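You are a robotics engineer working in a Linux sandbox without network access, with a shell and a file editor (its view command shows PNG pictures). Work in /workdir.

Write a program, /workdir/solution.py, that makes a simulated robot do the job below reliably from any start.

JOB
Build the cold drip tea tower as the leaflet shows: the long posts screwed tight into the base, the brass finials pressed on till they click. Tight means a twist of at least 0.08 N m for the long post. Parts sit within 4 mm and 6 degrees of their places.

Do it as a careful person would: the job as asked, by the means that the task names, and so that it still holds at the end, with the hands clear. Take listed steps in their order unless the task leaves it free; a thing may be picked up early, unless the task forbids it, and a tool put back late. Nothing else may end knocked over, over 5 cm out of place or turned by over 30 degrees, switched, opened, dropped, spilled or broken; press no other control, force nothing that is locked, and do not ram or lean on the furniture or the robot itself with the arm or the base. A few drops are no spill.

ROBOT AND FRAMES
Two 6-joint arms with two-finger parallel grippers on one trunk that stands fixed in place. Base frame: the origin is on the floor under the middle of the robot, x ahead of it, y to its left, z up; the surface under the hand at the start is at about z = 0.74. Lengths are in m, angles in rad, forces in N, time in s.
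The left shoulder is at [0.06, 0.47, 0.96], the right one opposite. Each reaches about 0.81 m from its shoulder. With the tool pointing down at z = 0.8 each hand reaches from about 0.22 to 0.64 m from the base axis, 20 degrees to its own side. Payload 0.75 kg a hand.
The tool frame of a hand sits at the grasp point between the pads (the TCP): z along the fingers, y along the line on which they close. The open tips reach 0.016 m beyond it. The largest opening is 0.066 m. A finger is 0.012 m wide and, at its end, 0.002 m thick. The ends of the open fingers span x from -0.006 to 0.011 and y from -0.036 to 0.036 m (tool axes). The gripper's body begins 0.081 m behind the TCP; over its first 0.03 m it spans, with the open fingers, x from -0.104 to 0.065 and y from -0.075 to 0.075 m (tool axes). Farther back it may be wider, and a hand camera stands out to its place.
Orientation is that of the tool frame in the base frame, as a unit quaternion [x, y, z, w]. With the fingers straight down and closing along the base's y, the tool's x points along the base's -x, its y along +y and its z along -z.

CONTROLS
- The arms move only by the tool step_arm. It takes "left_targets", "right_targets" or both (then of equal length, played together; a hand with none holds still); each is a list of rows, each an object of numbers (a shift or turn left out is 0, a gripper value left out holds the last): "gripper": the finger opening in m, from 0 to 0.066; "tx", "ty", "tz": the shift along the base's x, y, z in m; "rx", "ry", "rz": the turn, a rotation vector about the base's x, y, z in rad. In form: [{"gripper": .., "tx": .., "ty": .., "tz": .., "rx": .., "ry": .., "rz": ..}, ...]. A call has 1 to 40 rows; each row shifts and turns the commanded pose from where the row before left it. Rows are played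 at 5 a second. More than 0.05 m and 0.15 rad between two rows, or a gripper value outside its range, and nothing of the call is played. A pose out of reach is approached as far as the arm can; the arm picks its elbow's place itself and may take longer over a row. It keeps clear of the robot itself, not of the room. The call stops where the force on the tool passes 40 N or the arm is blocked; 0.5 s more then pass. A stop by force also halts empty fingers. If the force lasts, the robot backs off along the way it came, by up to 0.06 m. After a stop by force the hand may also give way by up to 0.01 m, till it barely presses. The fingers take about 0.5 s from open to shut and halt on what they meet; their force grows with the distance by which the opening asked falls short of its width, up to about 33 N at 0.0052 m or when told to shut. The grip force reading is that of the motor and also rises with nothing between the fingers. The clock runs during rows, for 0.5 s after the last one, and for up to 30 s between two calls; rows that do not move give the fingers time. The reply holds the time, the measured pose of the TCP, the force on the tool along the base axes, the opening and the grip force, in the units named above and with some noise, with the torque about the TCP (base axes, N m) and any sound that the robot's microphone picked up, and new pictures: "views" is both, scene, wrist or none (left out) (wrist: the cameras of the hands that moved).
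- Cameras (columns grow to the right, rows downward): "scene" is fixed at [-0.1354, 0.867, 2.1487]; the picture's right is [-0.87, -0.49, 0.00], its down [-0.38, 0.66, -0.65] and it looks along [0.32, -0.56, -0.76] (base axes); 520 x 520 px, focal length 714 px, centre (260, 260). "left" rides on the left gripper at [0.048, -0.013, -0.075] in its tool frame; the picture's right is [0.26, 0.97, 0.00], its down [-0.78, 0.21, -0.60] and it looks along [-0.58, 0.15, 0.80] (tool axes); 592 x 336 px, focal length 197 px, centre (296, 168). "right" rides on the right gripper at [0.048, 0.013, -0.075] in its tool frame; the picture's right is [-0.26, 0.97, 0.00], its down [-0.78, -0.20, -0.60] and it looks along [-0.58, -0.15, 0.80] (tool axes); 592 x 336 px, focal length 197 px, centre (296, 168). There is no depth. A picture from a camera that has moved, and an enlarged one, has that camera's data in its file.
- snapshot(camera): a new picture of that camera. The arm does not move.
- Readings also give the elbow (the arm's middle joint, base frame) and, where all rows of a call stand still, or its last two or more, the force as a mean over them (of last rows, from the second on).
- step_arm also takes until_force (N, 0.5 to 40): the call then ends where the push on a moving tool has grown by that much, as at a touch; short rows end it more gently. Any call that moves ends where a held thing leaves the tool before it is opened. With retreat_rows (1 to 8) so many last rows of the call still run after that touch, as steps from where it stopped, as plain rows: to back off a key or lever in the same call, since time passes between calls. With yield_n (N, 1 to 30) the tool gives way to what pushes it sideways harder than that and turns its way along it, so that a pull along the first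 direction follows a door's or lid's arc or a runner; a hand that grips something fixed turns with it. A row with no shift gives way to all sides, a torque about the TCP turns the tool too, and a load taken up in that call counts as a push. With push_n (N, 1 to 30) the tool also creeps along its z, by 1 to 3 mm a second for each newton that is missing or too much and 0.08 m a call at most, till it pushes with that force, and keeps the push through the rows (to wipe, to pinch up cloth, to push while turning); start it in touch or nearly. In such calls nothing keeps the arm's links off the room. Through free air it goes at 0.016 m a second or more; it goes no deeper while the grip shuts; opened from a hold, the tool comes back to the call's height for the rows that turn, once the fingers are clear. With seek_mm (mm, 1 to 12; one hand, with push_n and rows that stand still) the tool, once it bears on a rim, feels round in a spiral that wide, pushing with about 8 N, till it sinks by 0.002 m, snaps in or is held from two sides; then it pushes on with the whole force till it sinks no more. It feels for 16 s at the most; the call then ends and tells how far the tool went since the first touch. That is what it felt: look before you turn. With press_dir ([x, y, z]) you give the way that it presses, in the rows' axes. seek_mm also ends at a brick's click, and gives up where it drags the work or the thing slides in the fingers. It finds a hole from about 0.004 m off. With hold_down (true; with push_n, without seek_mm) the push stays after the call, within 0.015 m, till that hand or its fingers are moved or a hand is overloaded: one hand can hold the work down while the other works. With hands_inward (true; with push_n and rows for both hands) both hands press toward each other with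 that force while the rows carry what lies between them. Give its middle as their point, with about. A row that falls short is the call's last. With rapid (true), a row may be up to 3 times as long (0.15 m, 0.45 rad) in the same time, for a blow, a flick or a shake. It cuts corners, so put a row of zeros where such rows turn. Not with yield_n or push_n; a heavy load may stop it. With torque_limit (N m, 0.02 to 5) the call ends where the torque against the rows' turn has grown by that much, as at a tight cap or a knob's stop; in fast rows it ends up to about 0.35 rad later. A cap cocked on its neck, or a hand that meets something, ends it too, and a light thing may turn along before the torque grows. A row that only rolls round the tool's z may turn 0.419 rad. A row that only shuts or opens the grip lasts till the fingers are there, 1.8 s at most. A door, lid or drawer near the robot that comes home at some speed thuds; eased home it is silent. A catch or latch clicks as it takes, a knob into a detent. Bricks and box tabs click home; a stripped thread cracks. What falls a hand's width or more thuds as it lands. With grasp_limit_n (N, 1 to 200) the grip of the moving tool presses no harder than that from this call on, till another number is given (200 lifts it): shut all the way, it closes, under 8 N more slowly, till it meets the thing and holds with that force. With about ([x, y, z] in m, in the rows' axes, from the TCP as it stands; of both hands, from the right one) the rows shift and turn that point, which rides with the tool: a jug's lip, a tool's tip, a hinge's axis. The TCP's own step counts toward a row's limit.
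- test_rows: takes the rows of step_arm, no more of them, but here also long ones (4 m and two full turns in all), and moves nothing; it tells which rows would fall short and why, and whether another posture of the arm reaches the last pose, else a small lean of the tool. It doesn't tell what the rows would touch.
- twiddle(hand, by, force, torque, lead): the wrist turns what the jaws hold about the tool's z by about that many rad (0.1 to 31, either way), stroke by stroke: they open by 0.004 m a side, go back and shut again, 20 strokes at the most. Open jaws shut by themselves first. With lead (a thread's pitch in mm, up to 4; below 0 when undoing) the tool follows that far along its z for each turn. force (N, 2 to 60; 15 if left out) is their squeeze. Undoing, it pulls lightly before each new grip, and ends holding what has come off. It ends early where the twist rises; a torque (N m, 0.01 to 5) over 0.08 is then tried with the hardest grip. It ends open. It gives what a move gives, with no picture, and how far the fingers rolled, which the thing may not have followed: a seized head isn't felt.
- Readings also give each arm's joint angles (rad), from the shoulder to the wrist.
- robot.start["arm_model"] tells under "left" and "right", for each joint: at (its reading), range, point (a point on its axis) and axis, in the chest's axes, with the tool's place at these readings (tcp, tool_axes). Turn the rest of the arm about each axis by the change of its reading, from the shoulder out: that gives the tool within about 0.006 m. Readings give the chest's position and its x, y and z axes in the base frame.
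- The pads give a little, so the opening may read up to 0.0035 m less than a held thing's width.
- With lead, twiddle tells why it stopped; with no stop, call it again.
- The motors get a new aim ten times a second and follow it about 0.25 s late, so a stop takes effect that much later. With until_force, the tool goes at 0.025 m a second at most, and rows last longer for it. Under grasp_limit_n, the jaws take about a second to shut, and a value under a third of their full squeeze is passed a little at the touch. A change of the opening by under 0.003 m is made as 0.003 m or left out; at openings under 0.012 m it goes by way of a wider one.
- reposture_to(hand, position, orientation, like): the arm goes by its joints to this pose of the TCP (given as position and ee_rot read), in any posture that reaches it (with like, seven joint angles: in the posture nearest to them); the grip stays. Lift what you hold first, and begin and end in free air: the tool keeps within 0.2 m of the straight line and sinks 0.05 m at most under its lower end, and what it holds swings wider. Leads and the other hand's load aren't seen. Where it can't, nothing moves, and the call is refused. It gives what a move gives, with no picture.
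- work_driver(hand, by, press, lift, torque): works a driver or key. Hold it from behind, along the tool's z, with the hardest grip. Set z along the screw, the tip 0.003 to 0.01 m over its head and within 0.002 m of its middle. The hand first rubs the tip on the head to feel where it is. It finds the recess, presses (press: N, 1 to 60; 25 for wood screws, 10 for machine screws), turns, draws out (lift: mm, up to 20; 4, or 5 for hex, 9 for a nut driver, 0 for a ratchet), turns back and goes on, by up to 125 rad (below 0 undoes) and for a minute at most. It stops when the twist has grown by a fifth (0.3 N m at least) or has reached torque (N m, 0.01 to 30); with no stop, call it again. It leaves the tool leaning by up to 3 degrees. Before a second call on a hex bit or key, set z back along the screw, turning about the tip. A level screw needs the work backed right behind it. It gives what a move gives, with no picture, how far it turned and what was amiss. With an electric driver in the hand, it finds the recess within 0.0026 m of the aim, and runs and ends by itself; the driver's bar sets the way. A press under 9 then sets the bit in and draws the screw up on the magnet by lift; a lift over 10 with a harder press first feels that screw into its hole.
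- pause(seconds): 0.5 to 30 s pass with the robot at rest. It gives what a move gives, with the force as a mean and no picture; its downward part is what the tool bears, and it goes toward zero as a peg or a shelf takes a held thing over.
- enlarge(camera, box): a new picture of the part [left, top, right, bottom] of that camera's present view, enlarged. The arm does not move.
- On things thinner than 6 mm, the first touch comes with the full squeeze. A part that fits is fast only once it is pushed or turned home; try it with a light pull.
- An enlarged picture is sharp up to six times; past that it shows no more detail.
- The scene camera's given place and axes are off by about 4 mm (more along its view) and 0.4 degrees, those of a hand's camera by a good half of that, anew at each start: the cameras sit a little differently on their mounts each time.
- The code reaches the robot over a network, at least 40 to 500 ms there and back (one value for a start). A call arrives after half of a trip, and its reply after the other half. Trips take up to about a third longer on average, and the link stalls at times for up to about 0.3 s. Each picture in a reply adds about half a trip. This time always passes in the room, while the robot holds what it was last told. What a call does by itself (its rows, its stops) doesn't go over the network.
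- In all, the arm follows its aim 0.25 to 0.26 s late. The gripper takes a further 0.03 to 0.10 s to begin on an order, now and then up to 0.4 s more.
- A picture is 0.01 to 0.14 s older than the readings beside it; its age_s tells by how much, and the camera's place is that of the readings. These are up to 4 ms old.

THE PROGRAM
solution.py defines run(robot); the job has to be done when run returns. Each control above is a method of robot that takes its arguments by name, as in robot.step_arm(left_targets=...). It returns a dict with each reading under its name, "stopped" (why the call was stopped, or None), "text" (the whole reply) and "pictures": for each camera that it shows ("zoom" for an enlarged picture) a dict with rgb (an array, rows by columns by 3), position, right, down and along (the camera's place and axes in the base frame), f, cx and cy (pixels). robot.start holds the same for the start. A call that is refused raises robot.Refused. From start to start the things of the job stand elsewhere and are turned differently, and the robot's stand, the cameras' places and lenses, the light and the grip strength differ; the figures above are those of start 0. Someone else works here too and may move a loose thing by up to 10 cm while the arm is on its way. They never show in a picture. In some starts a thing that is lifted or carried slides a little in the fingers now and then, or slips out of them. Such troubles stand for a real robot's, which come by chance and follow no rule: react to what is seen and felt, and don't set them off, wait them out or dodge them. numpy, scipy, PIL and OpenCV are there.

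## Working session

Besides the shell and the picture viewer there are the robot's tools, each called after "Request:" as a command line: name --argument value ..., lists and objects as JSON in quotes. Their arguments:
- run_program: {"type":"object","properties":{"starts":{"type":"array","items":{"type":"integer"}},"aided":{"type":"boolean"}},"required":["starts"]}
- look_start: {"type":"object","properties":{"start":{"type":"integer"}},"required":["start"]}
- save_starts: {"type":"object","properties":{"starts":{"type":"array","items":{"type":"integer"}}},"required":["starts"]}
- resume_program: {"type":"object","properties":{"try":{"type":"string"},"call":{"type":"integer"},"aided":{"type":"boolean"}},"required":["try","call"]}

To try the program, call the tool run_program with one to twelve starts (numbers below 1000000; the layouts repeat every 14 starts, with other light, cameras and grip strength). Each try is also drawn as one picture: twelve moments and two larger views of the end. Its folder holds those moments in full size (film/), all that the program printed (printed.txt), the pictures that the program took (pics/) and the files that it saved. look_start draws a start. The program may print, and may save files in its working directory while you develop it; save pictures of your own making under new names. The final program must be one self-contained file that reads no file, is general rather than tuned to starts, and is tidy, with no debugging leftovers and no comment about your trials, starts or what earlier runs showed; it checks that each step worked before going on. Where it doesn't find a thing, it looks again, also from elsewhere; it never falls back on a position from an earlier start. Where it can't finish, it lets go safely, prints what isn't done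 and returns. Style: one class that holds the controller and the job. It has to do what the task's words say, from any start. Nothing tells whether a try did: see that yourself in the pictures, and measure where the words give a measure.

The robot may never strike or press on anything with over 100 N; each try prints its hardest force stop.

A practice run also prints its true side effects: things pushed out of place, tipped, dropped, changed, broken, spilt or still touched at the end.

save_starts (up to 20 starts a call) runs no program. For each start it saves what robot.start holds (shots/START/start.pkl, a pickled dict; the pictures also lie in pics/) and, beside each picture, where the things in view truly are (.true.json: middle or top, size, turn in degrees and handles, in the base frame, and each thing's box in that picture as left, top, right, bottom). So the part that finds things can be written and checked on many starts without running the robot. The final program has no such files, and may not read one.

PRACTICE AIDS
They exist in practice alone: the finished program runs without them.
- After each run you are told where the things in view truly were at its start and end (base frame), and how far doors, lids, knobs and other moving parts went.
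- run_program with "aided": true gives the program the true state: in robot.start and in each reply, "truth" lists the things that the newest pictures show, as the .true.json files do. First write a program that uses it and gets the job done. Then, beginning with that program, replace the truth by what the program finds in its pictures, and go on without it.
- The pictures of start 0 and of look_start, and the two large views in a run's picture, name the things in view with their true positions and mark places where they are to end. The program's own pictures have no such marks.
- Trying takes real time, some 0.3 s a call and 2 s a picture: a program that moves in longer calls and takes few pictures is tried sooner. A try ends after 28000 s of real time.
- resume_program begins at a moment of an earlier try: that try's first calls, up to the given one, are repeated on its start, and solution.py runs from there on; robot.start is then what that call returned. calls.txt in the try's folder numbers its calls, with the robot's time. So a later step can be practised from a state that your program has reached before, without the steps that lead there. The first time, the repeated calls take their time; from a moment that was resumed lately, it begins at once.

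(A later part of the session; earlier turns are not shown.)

```bash
cd /workdir; ls -la dev; wc -l dev/p*.py dev/dbg.py
```

```text
total 376
drwxr-xr-x 3 agent agent  4096 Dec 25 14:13 .
drwxr-xr-x 7 agent agent  4096 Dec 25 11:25 ..
-rw-r--r-- 1 agent agent   512 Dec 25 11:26 a1.py
-rw-r--r-- 1 agent agent   534 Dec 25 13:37 a10.py
-rw-r--r-- 1 agent agent   370 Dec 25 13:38 a11.py
-rw-r--r-- 1 agent agent  2720 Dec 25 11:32 a2.py
-rw-r--r-- 1 agent agent   594 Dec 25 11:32 a3.py
-rw-r--r-- 1 agent agent   742 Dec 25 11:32 a4.py
-rw-r--r-- 1 agent agent   999 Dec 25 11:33 a5.py
-rw-r--r-- 1 agent agent  1754 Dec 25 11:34 a6.py
-rw-r--r-- 1 agent agent   820 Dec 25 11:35 a7.py
-rw-r--r-- 1 agent agent   670 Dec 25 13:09 a8.py
-rw-r--r-- 1 agent agent   370 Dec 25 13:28 a9.py
-rw-r--r-- 1 agent agent  7308 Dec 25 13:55 dbg.py
-rw-r--r-- 1 agent agent  2254 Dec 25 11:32 dv.py
-rw-r--r-- 1 agent agent   642 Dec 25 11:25 e1.py
-rw-r--r-- 1 agent agent   222 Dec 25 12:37 e10.py
-rw-r--r-- 1 agent agent   871 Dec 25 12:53 e11.py
-rw-r--r-- 1 agent agent  1462 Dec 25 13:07 e12.py
-rw-r--r-- 1 agent agent   184 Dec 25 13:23 e13.py
-rw-r--r-- 1 agent agent  3261 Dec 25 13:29 e14.py
-rw-r--r-- 1 agent agent  1081 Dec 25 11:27 e2.py
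-rw-r--r-- 1 agent agent  1677 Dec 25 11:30 e3.py
-rw-r--r-- 1 agent agent  1588 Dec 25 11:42 e4.py
-rw-r--r-- 1 agent agent   923 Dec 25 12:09 e5.py
-rw-r--r-- 1 agent agent  1199 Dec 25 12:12 e6.py
-rw-r--r-- 1 agent agent  1294 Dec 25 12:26 e7.py
-rw-r--r-- 1 agent agent  1222 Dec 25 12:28 e8.py
-rw-r--r-- 1 agent agent  1173 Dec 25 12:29 e9.py
-rw-r--r-- 1 agent agent   248 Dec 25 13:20 ed.py
-rw-r--r-- 1 agent agent  1201 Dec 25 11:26 kin.py
-rwxr-xr-x 1 agent agent    61 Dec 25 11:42 last.sh
-rw-r--r-- 1 agent agent  2161 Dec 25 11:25 lib0.py
-rwxr-xr-x 1 agent agent    55 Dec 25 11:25 mk.sh
-rwxr-xr-x 1 agent agent   205 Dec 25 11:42 mkp.sh
-rw-r--r-- 1 agent agent   697 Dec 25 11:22 mont.py
-rw-r--r-- 1 agent agent  1196 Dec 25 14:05 offline.py
drwxr-xr-x 3 agent agent  4096 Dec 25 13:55 old
-rw-r--r-- 1 agent agent 10329 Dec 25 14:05 p0_math.py
-rw-r--r-- 1 agent agent  7660 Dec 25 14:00 p1_shapes.py
-rw-r--r-- 1 agent agent 16467 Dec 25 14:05 p2_vision.py
-rw-r--r-- 1 agent agent  9292 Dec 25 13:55 p3_ctl.py
-rw-r--r-- 1 agent agent  8352 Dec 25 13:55 p4_plan.py
-rw-r--r-- 1 agent agent  7029 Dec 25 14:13 p5_grasp.py
-rw-r--r-- 1 agent agent 16965 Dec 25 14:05 p6_carry.py
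-rw-r--r-- 1 agent agent  4946 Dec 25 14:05 p7_job.py
-rw-r--r-- 1 agent agent 14674 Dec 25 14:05 p8_survey.py
-rw-r--r-- 1 agent agent  3935 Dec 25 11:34 pnp.py
-rw-r--r-- 1 agent agent   820 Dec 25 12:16 rect.py
-rw-r--r-- 1 agent agent   948 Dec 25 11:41 t_cal.py
-rw-r--r-- 1 agent agent   596 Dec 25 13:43 t_close.py
-rw-r--r-- 1 agent agent  1173 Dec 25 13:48 t_crop.py
-rw-r--r-- 1 agent agent  1007 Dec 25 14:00 t_find.py
-rw-r--r-- 1 agent agent   557 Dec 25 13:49 t_gap.py
-rw-r--r-- 1 agent agent  1555 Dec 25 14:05 t_grasp.py
-rw-r--r-- 1 agent agent   872 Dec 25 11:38 t_kin.py
-rw-r--r-- 1 agent agent  1477 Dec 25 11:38 t_kin2.py
-rw-r--r-- 1 agent agent   980 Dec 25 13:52 t_park.py
-rw-r--r-- 1 agent agent  1030 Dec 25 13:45 t_reg.py
-rw-r--r-- 1 agent agent  3335 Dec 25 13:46 t_shape.py
-rw-r--r-- 1 agent agent  1112 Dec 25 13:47 t_shape2.py
-rw-r--r-- 1 agent agent  1936 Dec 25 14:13 t_why.py
-rw-r--r-- 1 agent agent   961 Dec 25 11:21 tab.py
-rw-r--r-- 1 agent agent 36508 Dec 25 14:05 truths.pkl
-rw-r--r-- 1 agent agent  1425 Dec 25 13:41 vdata.py
   259 dev/p0_math.py
   134 dev/p1_shapes.py
   320 dev/p2_vision.py
   183 dev/p3_ctl.py
   142 dev/p4_plan.py
   109 dev/p5_grasp.py
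   294 dev/p6_carry.py
   112 dev/p7_job.py
   244 dev/p8_survey.py
    61 dev/pnp.py
   111 dev/dbg.py
  1969 total
```

```bash
cd /workdir/dev; cat p0_math.py p1_shapes.py
```

```text
"""Builds the cold drip tea tower with two soft arms, guided by model-based vision.

The parts are bodies of revolution of known size. Their outlines are fitted to the
pictures, which gives the places of the parts and calibrates the cameras and the arms.
Lengths are in m, angles in rad and forces in N; the drawings of the parts are in mm.
"""
from contextlib import suppress
from types import SimpleNamespace as Record

import cv2
import numpy as np
from scipy.optimize import linear_sum_assignment
from scipy.spatial.distance import cdist
from scipy.spatial.transform import Rotation

MM = 1e-3
UP = np.array([0.0, 0.0, 1.0])
HANDS = ("left", "right")
JOINTS = [0, 1, 3, 4, 5, 6]
OPEN = 0.066
PLATFORM = (.20, .845)
APPROACH = .05
LIFT = .045
STOPOVER = 3
SQUARE = .02
IN_HAND = (.0015, .0005, .0015, .012, .03, .012)
AZIMUTHS = np.arange(36) * np.pi / 18
TILTS = np.r_[0:1:.08, 1.05:2.5:.12]
SAG = np.array([0, .022, .010, 0, .004, 0])
PARKED = np.array([.2, -.75, 2.0, 0, 1.5, 0])
ASIDE = np.array([1.5, -.75, 2.0, 0, 1.5, 0])
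# Stations of the calibration tour: reach, height and turn of the arm off the base, and the hand's tilt, swing and roll.
TOUR = [(.53, 1.03, 0, .7, 0, 2.3), (.42, 1.03, .1, .15, 0, 0), (.53, 1.03, .25, .7, .2, -2.3), (.5, 1.0, -.1, .5, .6, .8),
        (.5, 1.0, -.1, .5, -.6, -.8), (.45, 1.0, 0, .45, 0, 0), (.5, 1.05, .55, .7, 0, 2.3), (.33, 1.05, .55, .15, 0, 0)]
REACHES = np.array([.6, .6, .45, .15, .22, .1])
# An arm's errors: joint zeros (6), place of the shoulder (3), camera mount (6), give of three joints under load.
ARM_DOUBT = np.diag([.02, .02, .02, .04, .04, .05, *[.008] * 3, *[.0025] * 3, *[.005] * 3, .002, .003, .006])
STIFFNESS = np.array([43, 265, 227, 10.4, 37, 10.4])


# ---------------------------------------------------------------- geometry

def unit(v):
    return v / np.maximum(np.linalg.norm(v, axis=-1, keepdims=True), 1e-12)


def norm(v):
    return np.linalg.norm(v, axis=-1)


def wrap(angle):
    return (angle + np.pi) % (2 * np.pi) - np.pi


def turn(vector):
    return Rotation.from_rotvec(vector).as_matrix()


def turn_of(matrix):
    return Rotation.from_matrix(matrix).as_rotvec()


def about(axis, angle):
    """Rotation matrices about the x (0), y (1) or z (2) axis."""
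    angle = np.asarray(angle, float)
    i, j = (axis + 1) % 3, (axis + 2) % 3
    m = np.zeros(angle.shape + (3, 3))
    m[..., axis, axis] = 1
    m[..., i, i] = m[..., j, j] = np.cos(angle)
    m[..., j, i] = np.sin(angle)
    m[..., i, j] = -np.sin(angle)
    return m


def heading(angle):
    return about(2, angle)[..., 0]


def pose(position, rotation=np.eye(3)):
    position = np.asarray(position, float)
    m = np.zeros(np.broadcast_shapes(position.shape[:-1], rotation.shape[:-2]) + (4, 4))
    m[..., :3, :3], m[..., :3, 3], m[..., 3, 3] = rotation, position, 1
    return m


def place(frame):
    return frame[..., :3, 3]


def apply(frame, points):
    return points @ np.swapaxes(frame[..., :3, :3], -1, -2) + frame[..., None, :3, 3]


def shifted(frame, shift):
    return pose(place(frame) + shift, frame[..., :3, :3])


def nudged(frame, twist):
    """The frame shifted and turned about its own origin, along the base's axes."""
    return pose(place(frame) + twist[:3], turn(twist[3:]) @ frame[:3, :3])


def twist_between(start, goal):
    return np.r_[place(goal) - place(start), turn_of(goal[:3, :3] @ start[:3, :3].T)]


def between(start, goal, fractions):
    twist = np.outer(fractions, twist_between(start, goal))
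    return pose(place(start) + twist[:, :3], turn(twist[:, 3:]) @ start[:3, :3])


def lean(frame):
    return np.arccos(np.clip(frame[2, 2], -1, 1))


def yaw(frame):
    return np.arctan2(frame[1, 0], frame[0, 0])


def swung(frame, axis_point, angles):
    """The frame turned by each of the angles about the upright axis through that point."""
    return pose(axis_point, about(2, angles)) @ shifted(frame, -axis_point)


def tool_axes(azimuth, tilt, roll=0.0):
    """Fingers leaning from straight down by tilt toward azimuth, rolled about themselves."""
    return about(2, azimuth) @ about(1, np.pi - np.asarray(tilt)) @ about(2, roll)


def backed(frames, distance):
    return shifted(frames, -distance * frames[..., :3, 2])


def motion(things, frame, *sigmas):
    """A way in which things may be off: as one with the frame, by so much along and about its axes."""
    axes = frame[:3, :3]
    return [(thing, np.block([[axes, np.cross(axes.T, place(thing.frame) - place(frame)).T], [0 * axes, axes]]) * sigmas)
            for thing in things]


def wobble(thing, shift, angle):
    return motion([thing], thing.frame, *[shift] * 3, *[angle] * 3)


def slide(things, frame, shift, angle, rise=.0001, tilt=.001):
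    """The motion of things that rest on the table."""
    return motion(things, pose(place(frame)), shift, shift, rise, tilt, tilt, angle)


# ---------------------------------------------------------------- arm kinematics

def make_arm(name, model, chest):
    """Link sizes and limits from the robot's model, with both arms in one sign convention."""
    points, axes = np.array(model["point"]) + chest, np.array(model["axis"])
    tcp = np.array(model["tcp"]) + chest
    sign = np.ones(6)
    sign[[0, 3, 5]] = np.sign([axes[0, 2], axes[4] @ (points[5] - points[3]), axes[6] @ (tcp - points[5])])
    at = sign * np.array(model["at"])[JOINTS]
    return Record(
        name=name, sign=sign, shoulder=points[1], side=np.sign(points[1, 1]),
        upper=(points[3] - points[1]) @ about(2, at[0]) @ about(1, at[1]) * [1, 0, 1],
        fore=norm(points[5] - points[3]), hand=norm(tcp - points[5]),
        limits=np.sort(sign[:, None] * np.array(model["range"])[JOINTS]),
        errors=np.zeros(len(ARM_DOUBT)), doubt=ARM_DOUBT,
        # A joint rests at its command plus its sag, short of that by the play in which friction holds it.
        sag=SAG.copy(), play=np.array([.006, .014, .009, .003, .003, .005]),
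        joints=at, command=at, opening=OPEN, width=OPEN, held=None, hold=None, grasp=None, lens=None)


def forward(arm, q):
    """Tool frame, joint axes and a point on each axis at the joint angles q."""
    q = np.moveaxis(np.asarray(q), -1, 0)
    waist = about(2, q[0])
    elbow = arm.shoulder + waist @ about(1, q[1]) @ arm.upper
    fore = waist @ about(1, q[1] + q[2]) @ about(2, q[3])
    wrist = elbow + arm.fore * fore[..., 2]
    tool = fore @ about(1, q[4]) @ about(2, q[5])
    shoulder = np.broadcast_to(arm.shoulder, elbow.shape)
    axes = np.stack([waist[..., 2], waist[..., 1], waist[..., 1], fore[..., 2], fore[..., 1], tool[..., 2]], -2)
    points = np.stack([shoulder, shoulder, elbow, wrist, wrist, wrist], -2)
    return pose(wrist + arm.hand * tool[..., 2], tool), axes, points


def jacobian(arm, q, point=None):
    frame, axes, points = forward(arm, q)
    point = place(frame) if point is None else point
    return np.vstack([np.cross(axes, point - points).T, axes.T])


def gravity_load(arm, q):
    """Rough torques that the arm's weight puts on the shoulder, the elbow and the wrist."""
    frame, axes, points = forward(arm, q)
    elbow, wrist = points[..., 2, :], points[..., 3, :]
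    masses = [(8, .25 * arm.shoulder + .75 * elbow), (7, .4 * elbow + .6 * wrist), (7, .55 * wrist + .45 * place(frame))]
    return np.stack([sum(-w * np.cross(axes[..., j, :], c - points[..., j, :])[..., 2] for w, c in masses[k:])
                     for k, j in enumerate((1, 2, 4))], -1)


def misreading(arm, q):
    """By how much the true joint angles exceed their readings."""
    error = np.broadcast_to(arm.errors[:6], np.shape(q)).copy()
    error[..., [1, 2, 4]] += arm.errors[15:] * gravity_load(arm, q)
    return error


def true_frame(arm, q):
    return shifted(forward(arm, q + misreading(arm, q))[0], arm.errors[6:9])


def solve(arm, frames):
    """The joint angles for these tool frames, with the elbow up and the wrist bent down."""
    to_wrist = place(frames) - arm.hand * frames[..., :3, 2] - arm.shoulder
    reach, upper = norm(to_wrist), norm(arm.upper)
    crook = np.arctan2(arm.upper[0], arm.upper[2])
    bend = np.arccos(np.clip((reach ** 2 - upper ** 2 - arm.fore ** 2) / (2 * upper * arm.fore), -1, 1))
    waist = np.arctan2(to_wrist[..., 1], to_wrist[..., 0])
    lift = np.arccos(to_wrist[..., 2] / reach) - np.arctan2(arm.fore * np.sin(bend), upper + arm.fore * np.cos(bend))
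    m = np.swapaxes(about(2, waist) @ about(1, lift + bend), -1, -2) @ frames[..., :3, :3]
    return np.stack([waist, lift - crook, bend + crook, np.arctan2(m[..., 1, 2], m[..., 0, 2]),
                     np.arccos(np.clip(m[..., 2, 2], -1, 1)), np.arctan2(m[..., 2, 1], -m[..., 2, 0])], -1)


def inverse(arm, frames):
    """The joint readings that truly put the tool at these frames."""
    q = solve(arm, shifted(frames, -arm.errors[6:9]))
    return q - misreading(arm, q)


def margin(arm, q):
    """How far the joints keep from their limits, from full stretch and from the straight wrist."""
    low, high = arm.limits[:, 0] + .15, arm.limits[:, 1] - .15
    low[2:5], high[2:4] = (.5, -2.0, .17), (2.4, 2.0)
    return np.minimum(q - low, high - q).min(-1)


def joints_read(arm, reply):
    """The joint readings, sharpened by the finer readings of the tool and the elbow."""
    q = arm.sign * np.array(reply[arm.name + "_joint angles"])[JOINTS]
    frame, _, points = forward(arm, q)
    read = pose(reply[arm.name + "_position"], Rotation.from_quat(reply[arm.name + "_ee_rot"]).as_matrix())
    slopes = np.vstack([jacobian(arm, q), jacobian(arm, q, points[2])[:3] * [1, 1, 0, 0, 0, 0], np.eye(6)])
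    gaps = np.r_[twist_between(frame, read), reply[arm.name + "_elbow"] - points[2], np.zeros(6)]
    weights = 1 / np.repeat([.00015, .0007, .00015, .0009], [3, 3, 3, 6])
    return q + np.linalg.lstsq(slopes * weights[:, None], gaps * weights, rcond=None)[0]


def camera_frame(arm, q):
    return true_frame(arm, q) @ nudged(arm.lens, arm.errors[9:15])


def camera_slopes(arm, q):
    """How the hand camera's frame moves with each of the arm's errors."""
    true_q = q + misreading(arm, q)
    tool = forward(arm, true_q)[0]
    joints = jacobian(arm, true_q, place(tool @ arm.lens))
    return np.hstack([joints, np.eye(6, 3), np.kron(np.eye(2), tool[:3, :3]),
                      joints[:, [1, 2, 4]] * gravity_load(arm, q)])


# ---------------------------------------------------------------- drawings of the parts

BOARD = MM * np.array([185, 410, 10])
FIELD = BOARD[:2] + .07
TABLE = .74
RAISED = {"shelf": .012, "long post": .007}
GLASSWARE = ("flask", "glass", "globe")
# The share of its outline that has to show for an opaque part, and for glassware, to count as found.
FOUND = (.6, .45)
KIT = {"base": 1, "shelf": 2, "short post": 3, "long post": 3, "glass": 1, "globe": 1, "flask": 1, "lid": 1, "finial": 3}
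OUTLINE, ANY, FOOT = range(3)
DARK, LIGHT = 1, -1
HOLES = 66 * MM * heading(np.arange(3) * 2 * np.pi / 3)


def rim(r, z, side=1, cap=1, mode=OUTLINE, shade=0, centre=(0, 0, 0)):
    """Samples of a circular edge between a wall (side 1 outer, -1 inner) and a flat face (cap 1 up, -1 down).

    It counts where it is an OUTLINE, where ANY of the two faces shows, or as the FOOT of a wall.
    shade tells if the material is DARK or LIGHT against what lies beyond the edge.
    """
    n = int(np.clip(2 * r, 14, 100))
    out = heading(np.arange(n) * 2 * np.pi / n)
    return np.c_[centre + MM * (r * out + z * UP), out, np.tile([side, cap, mode, shade], (n, 1))]


def wall(r0, z0, r1, z1, shade=0):
    """Samples of the outline of a cylinder or cone: radius, height, slope and shade."""
    n = int(np.clip(np.hypot(r1 - r0, z1 - z0) / 2, 2, 50))
    t = (np.arange(n) + .5) / n
    return np.c_[MM * (r0 + t * (r1 - r0)), MM * (z0 + t * (z1 - z0)), np.tile([(r1 - r0) / (z1 - z0), shade], (n, 1))]


def filling(solids):
    """Balls (x, y, z, radius) that line the solids."""
    balls = []
    for outer, bottom, top, *_ in solids:
        size = min(outer, 12, max((top - bottom) / 2, 8))
        for z in np.linspace(min(bottom + size, (bottom + top) / 2), max(top - size, (bottom + top) / 2), int((top - bottom) / 18) + 1):
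            for r in np.arange(outer - size, max(outer - 60, -1), -24):
                n = int(r / 3.5) + 1
                balls += [(*(r * out[:2]), z, size) for out in heading(np.arange(n) * 2 * np.pi / n)]
    return MM * np.array(balls)


def drawing(rims, walls, opaque, clear=()):
    """The opaque and the clear solids are tubes: outer radius, bottom, top and inner radius."""
    solids = [(*solid, 0)[:4] for solid in (*opaque, *clear)]
    return Record(rims=np.vstack(rims + [np.zeros((0, 10))]), walls=np.vstack(walls + [np.zeros((0, 4))]),
                  solids=MM * np.array(solids), opaque=len(opaque), balls=filling(solids),
                  height=MM * max(s[2] for s in solids), radius=MM * max(s[0] for s in solids))


def post_drawing(foot, shoulder, top, rims=(), walls=(), solids=()):
    return drawing([rim(9.4, shoulder), rim(9.4, foot, cap=-1), rim(3.4, top), *rims],
                   [wall(9.4, foot + 2, 9.4, shoulder - 1), wall(4.9, shoulder + 2, 4.9, top - 4), *walls],
                   [(9.4, foot, shoulder), (4.9, shoulder, top - 3), (3.4, shoulder, top), *solids])


def dark_lip(outer, inner, z):
    return [rim(outer, z, mode=ANY, shade=DARK), rim(inner, z, side=-1, mode=ANY, shade=DARK)]


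DRAWINGS = {
    "base": drawing([rim(82, 17.5, shade=DARK), rim(46, 22, mode=ANY, shade=LIGHT), rim(42, 22, side=-1, mode=ANY, shade=LIGHT)]
                    + [rim(4.35, 18, side=-1, mode=ANY, shade=LIGHT, centre=c) for c in HOLES],
                    [], [(82, 0, 18), (46, 18, 22, 42)]),
    "shelf": drawing([rim(82, 10, shade=DARK), rim(82, 0, cap=-1, shade=DARK), rim(28.2, 10, side=-1, shade=DARK)]
                     + [rim(5.5, 10, side=-1, mode=ANY, centre=c) for c in HOLES], [], [(82, 0, 10, 28.2)]),
    "long post": post_drawing(9, 134, 158, walls=[wall(3.9, 1.5, 3.9, 8)], solids=[(3.9, 0, 9)]),
    "short post": post_drawing(0, 85, 105, [rim(9.4, 15, mode=FOOT)]),
    "flask": drawing(dark_lip(24, 21.2, 90), [], [],
                     [(40, 0, 30), (34, 30, 42), (28, 42, 54), (23, 54, 62), (21, 62, 78), (24, 78, 90)]),
    "globe": drawing(dark_lip(24, 21.2, 126), [], [],
                     [(14, 0, 20), (36, 20, 40), (46, 40, 85), (40, 85, 95), (31, 95, 103), (24, 103, 126)]),
    "glass": drawing([rim(32.5, 34), rim(32.5, 30, cap=-1), rim(23.8, 44, shade=DARK), rim(24, 1.5, cap=-1, shade=DARK)]
                     + dark_lip(27, 24.5, 72), [wall(24, 3, 24, 43, shade=DARK)], [(24, 2, 44), (32.5, 30, 34, 27)], [(27, 0, 72)]),
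    "lid": drawing([rim(26, 13, shade=DARK), rim(26, 8, cap=-1), rim(20.4, 0, cap=-1), rim(7.8, 31, mode=ANY)],
                   [wall(8.4, 14, 9.9, 27)], [(20.4, 0, 8), (26, 8, 13), (8.3, 13, 22), (9.4, 22, 29), (7.8, 29, 31)]),
    "finial": drawing([rim(10.5, 0, cap=-1), rim(10.5, 22.5)],
                      [wall(10.5, 1, 10.5, 12), wall(10.7, 13.8, 12, 17.3), wall(12, 17.7, 10.6, 22), wall(10, 22.9, 6, 25)],
                      [(10.5, 0, 22.5), (11.4, 16, 19.5), (7.5, 22, 24.4), (3, 24, 26)]),
    "rack": drawing([], [], [(21, 0, 15)]),
    "stand": drawing([], [], [(75, 0, 12)]),
    "cup": drawing([rim(37, 37), rim(29, 37, side=-1, mode=ANY), rim(37, 0, cap=-1)], [wall(37, 2, 37, 35)], [(37, 0, 37, 29)]),
}


def new_part(kind, frame=None):
    return Record(kind=kind, drawing=DRAWINGS[kind], frame=frame, lost=frame is None, seated=False, seen=0, match=0.0)


def resting(size, spots, tilt=0.0, azimuth=0.0):
    """The frames of a part whose middle is over the spots as it rests there, tilted toward that azimuth."""
    axes = about(2, azimuth) @ about(1, tilt)
    radius, low, high = size.solids.T[:3]
    depth = np.max(radius * np.sin(tilt) - (np.array([low, high]) - size.height / 2) * np.cos(tilt))
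    return pose(spots + depth * UP - size.height / 2 * axes[..., 2], axes)


def handling(heights, width, spare, squeeze, rise, depth=0, offset=0, skew=0):
    """The ways to hold a part: tool frames in its frame, by way and azimuth, and how much each way is disliked.

    It is gripped at one of the heights, where it is that wide, and comes in from rise above its seat.
    depth moves the grip toward the fingertips and offset off the axis; skew centres a tilted finger in a hole.
    """
    ways = [(height, tilt, roll, side) for height in heights for tilt in TILTS
            for roll in (0, np.pi) for side in {offset, -offset}]
    height, tilt, roll, side = np.array(ways).T[:, :, None]
    axes = tool_axes(AZIMUTHS, tilt, roll)
    pad = np.stack([3.5 + skew * tilt * np.cos(roll), side, np.full_like(side, depth)], -1)
    return Record(tools=pose(MM * (height[..., None] * UP - (axes @ pad[..., None])[..., 0]), axes),
                  dislike=1.5 * (roll > 0) + .025 * np.abs(height - heights[0]) + 2 * np.maximum(tilt - .8, 0),
                  width=MM * width, opening=min(MM * (width + spare), OPEN), squeeze=squeeze, rise=MM * rise)


HANDLING = {
    "long post": handling((68, 85, 105), 18.8, 16, 200, 35),
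    "short post": handling((55, 70), 18.8, 16, 200, 40),
    "shelf": handling((5,), 55, 12, 200, 50, depth=8, offset=53.5, skew=8),
    "flask": handling((76, 82), 44, 16, 20, 170, depth=6),
    "glass": handling((55, 62), 54, 12, 20, 60, depth=3),
    "globe": handling((116,), 48, 18, 25, 70, depth=5),
    "finial": handling((16,), 23, 14, 200, 35, depth=10),
    "lid": handling((25.5,), 19, 16, 15, 35, depth=10),
}

# The leaflet's steps: the part, the height of its seat over the board, how deep it enters and if it goes on a post.
LEAFLET = [("long post", 14, 4, True), ("flask", 18, 4, False), ("shelf", 143, 24, False), ("glass", 123, 30, False),
           ("short post", 153, 14, True), ("shelf", 238, 20, False), ("finial", 248, 10, True),
           ("globe", 215, 12, False), ("lid", 333, 8, False)]
THREAD = Record(length=5 * MM, pitch=1.5 * MM)
```

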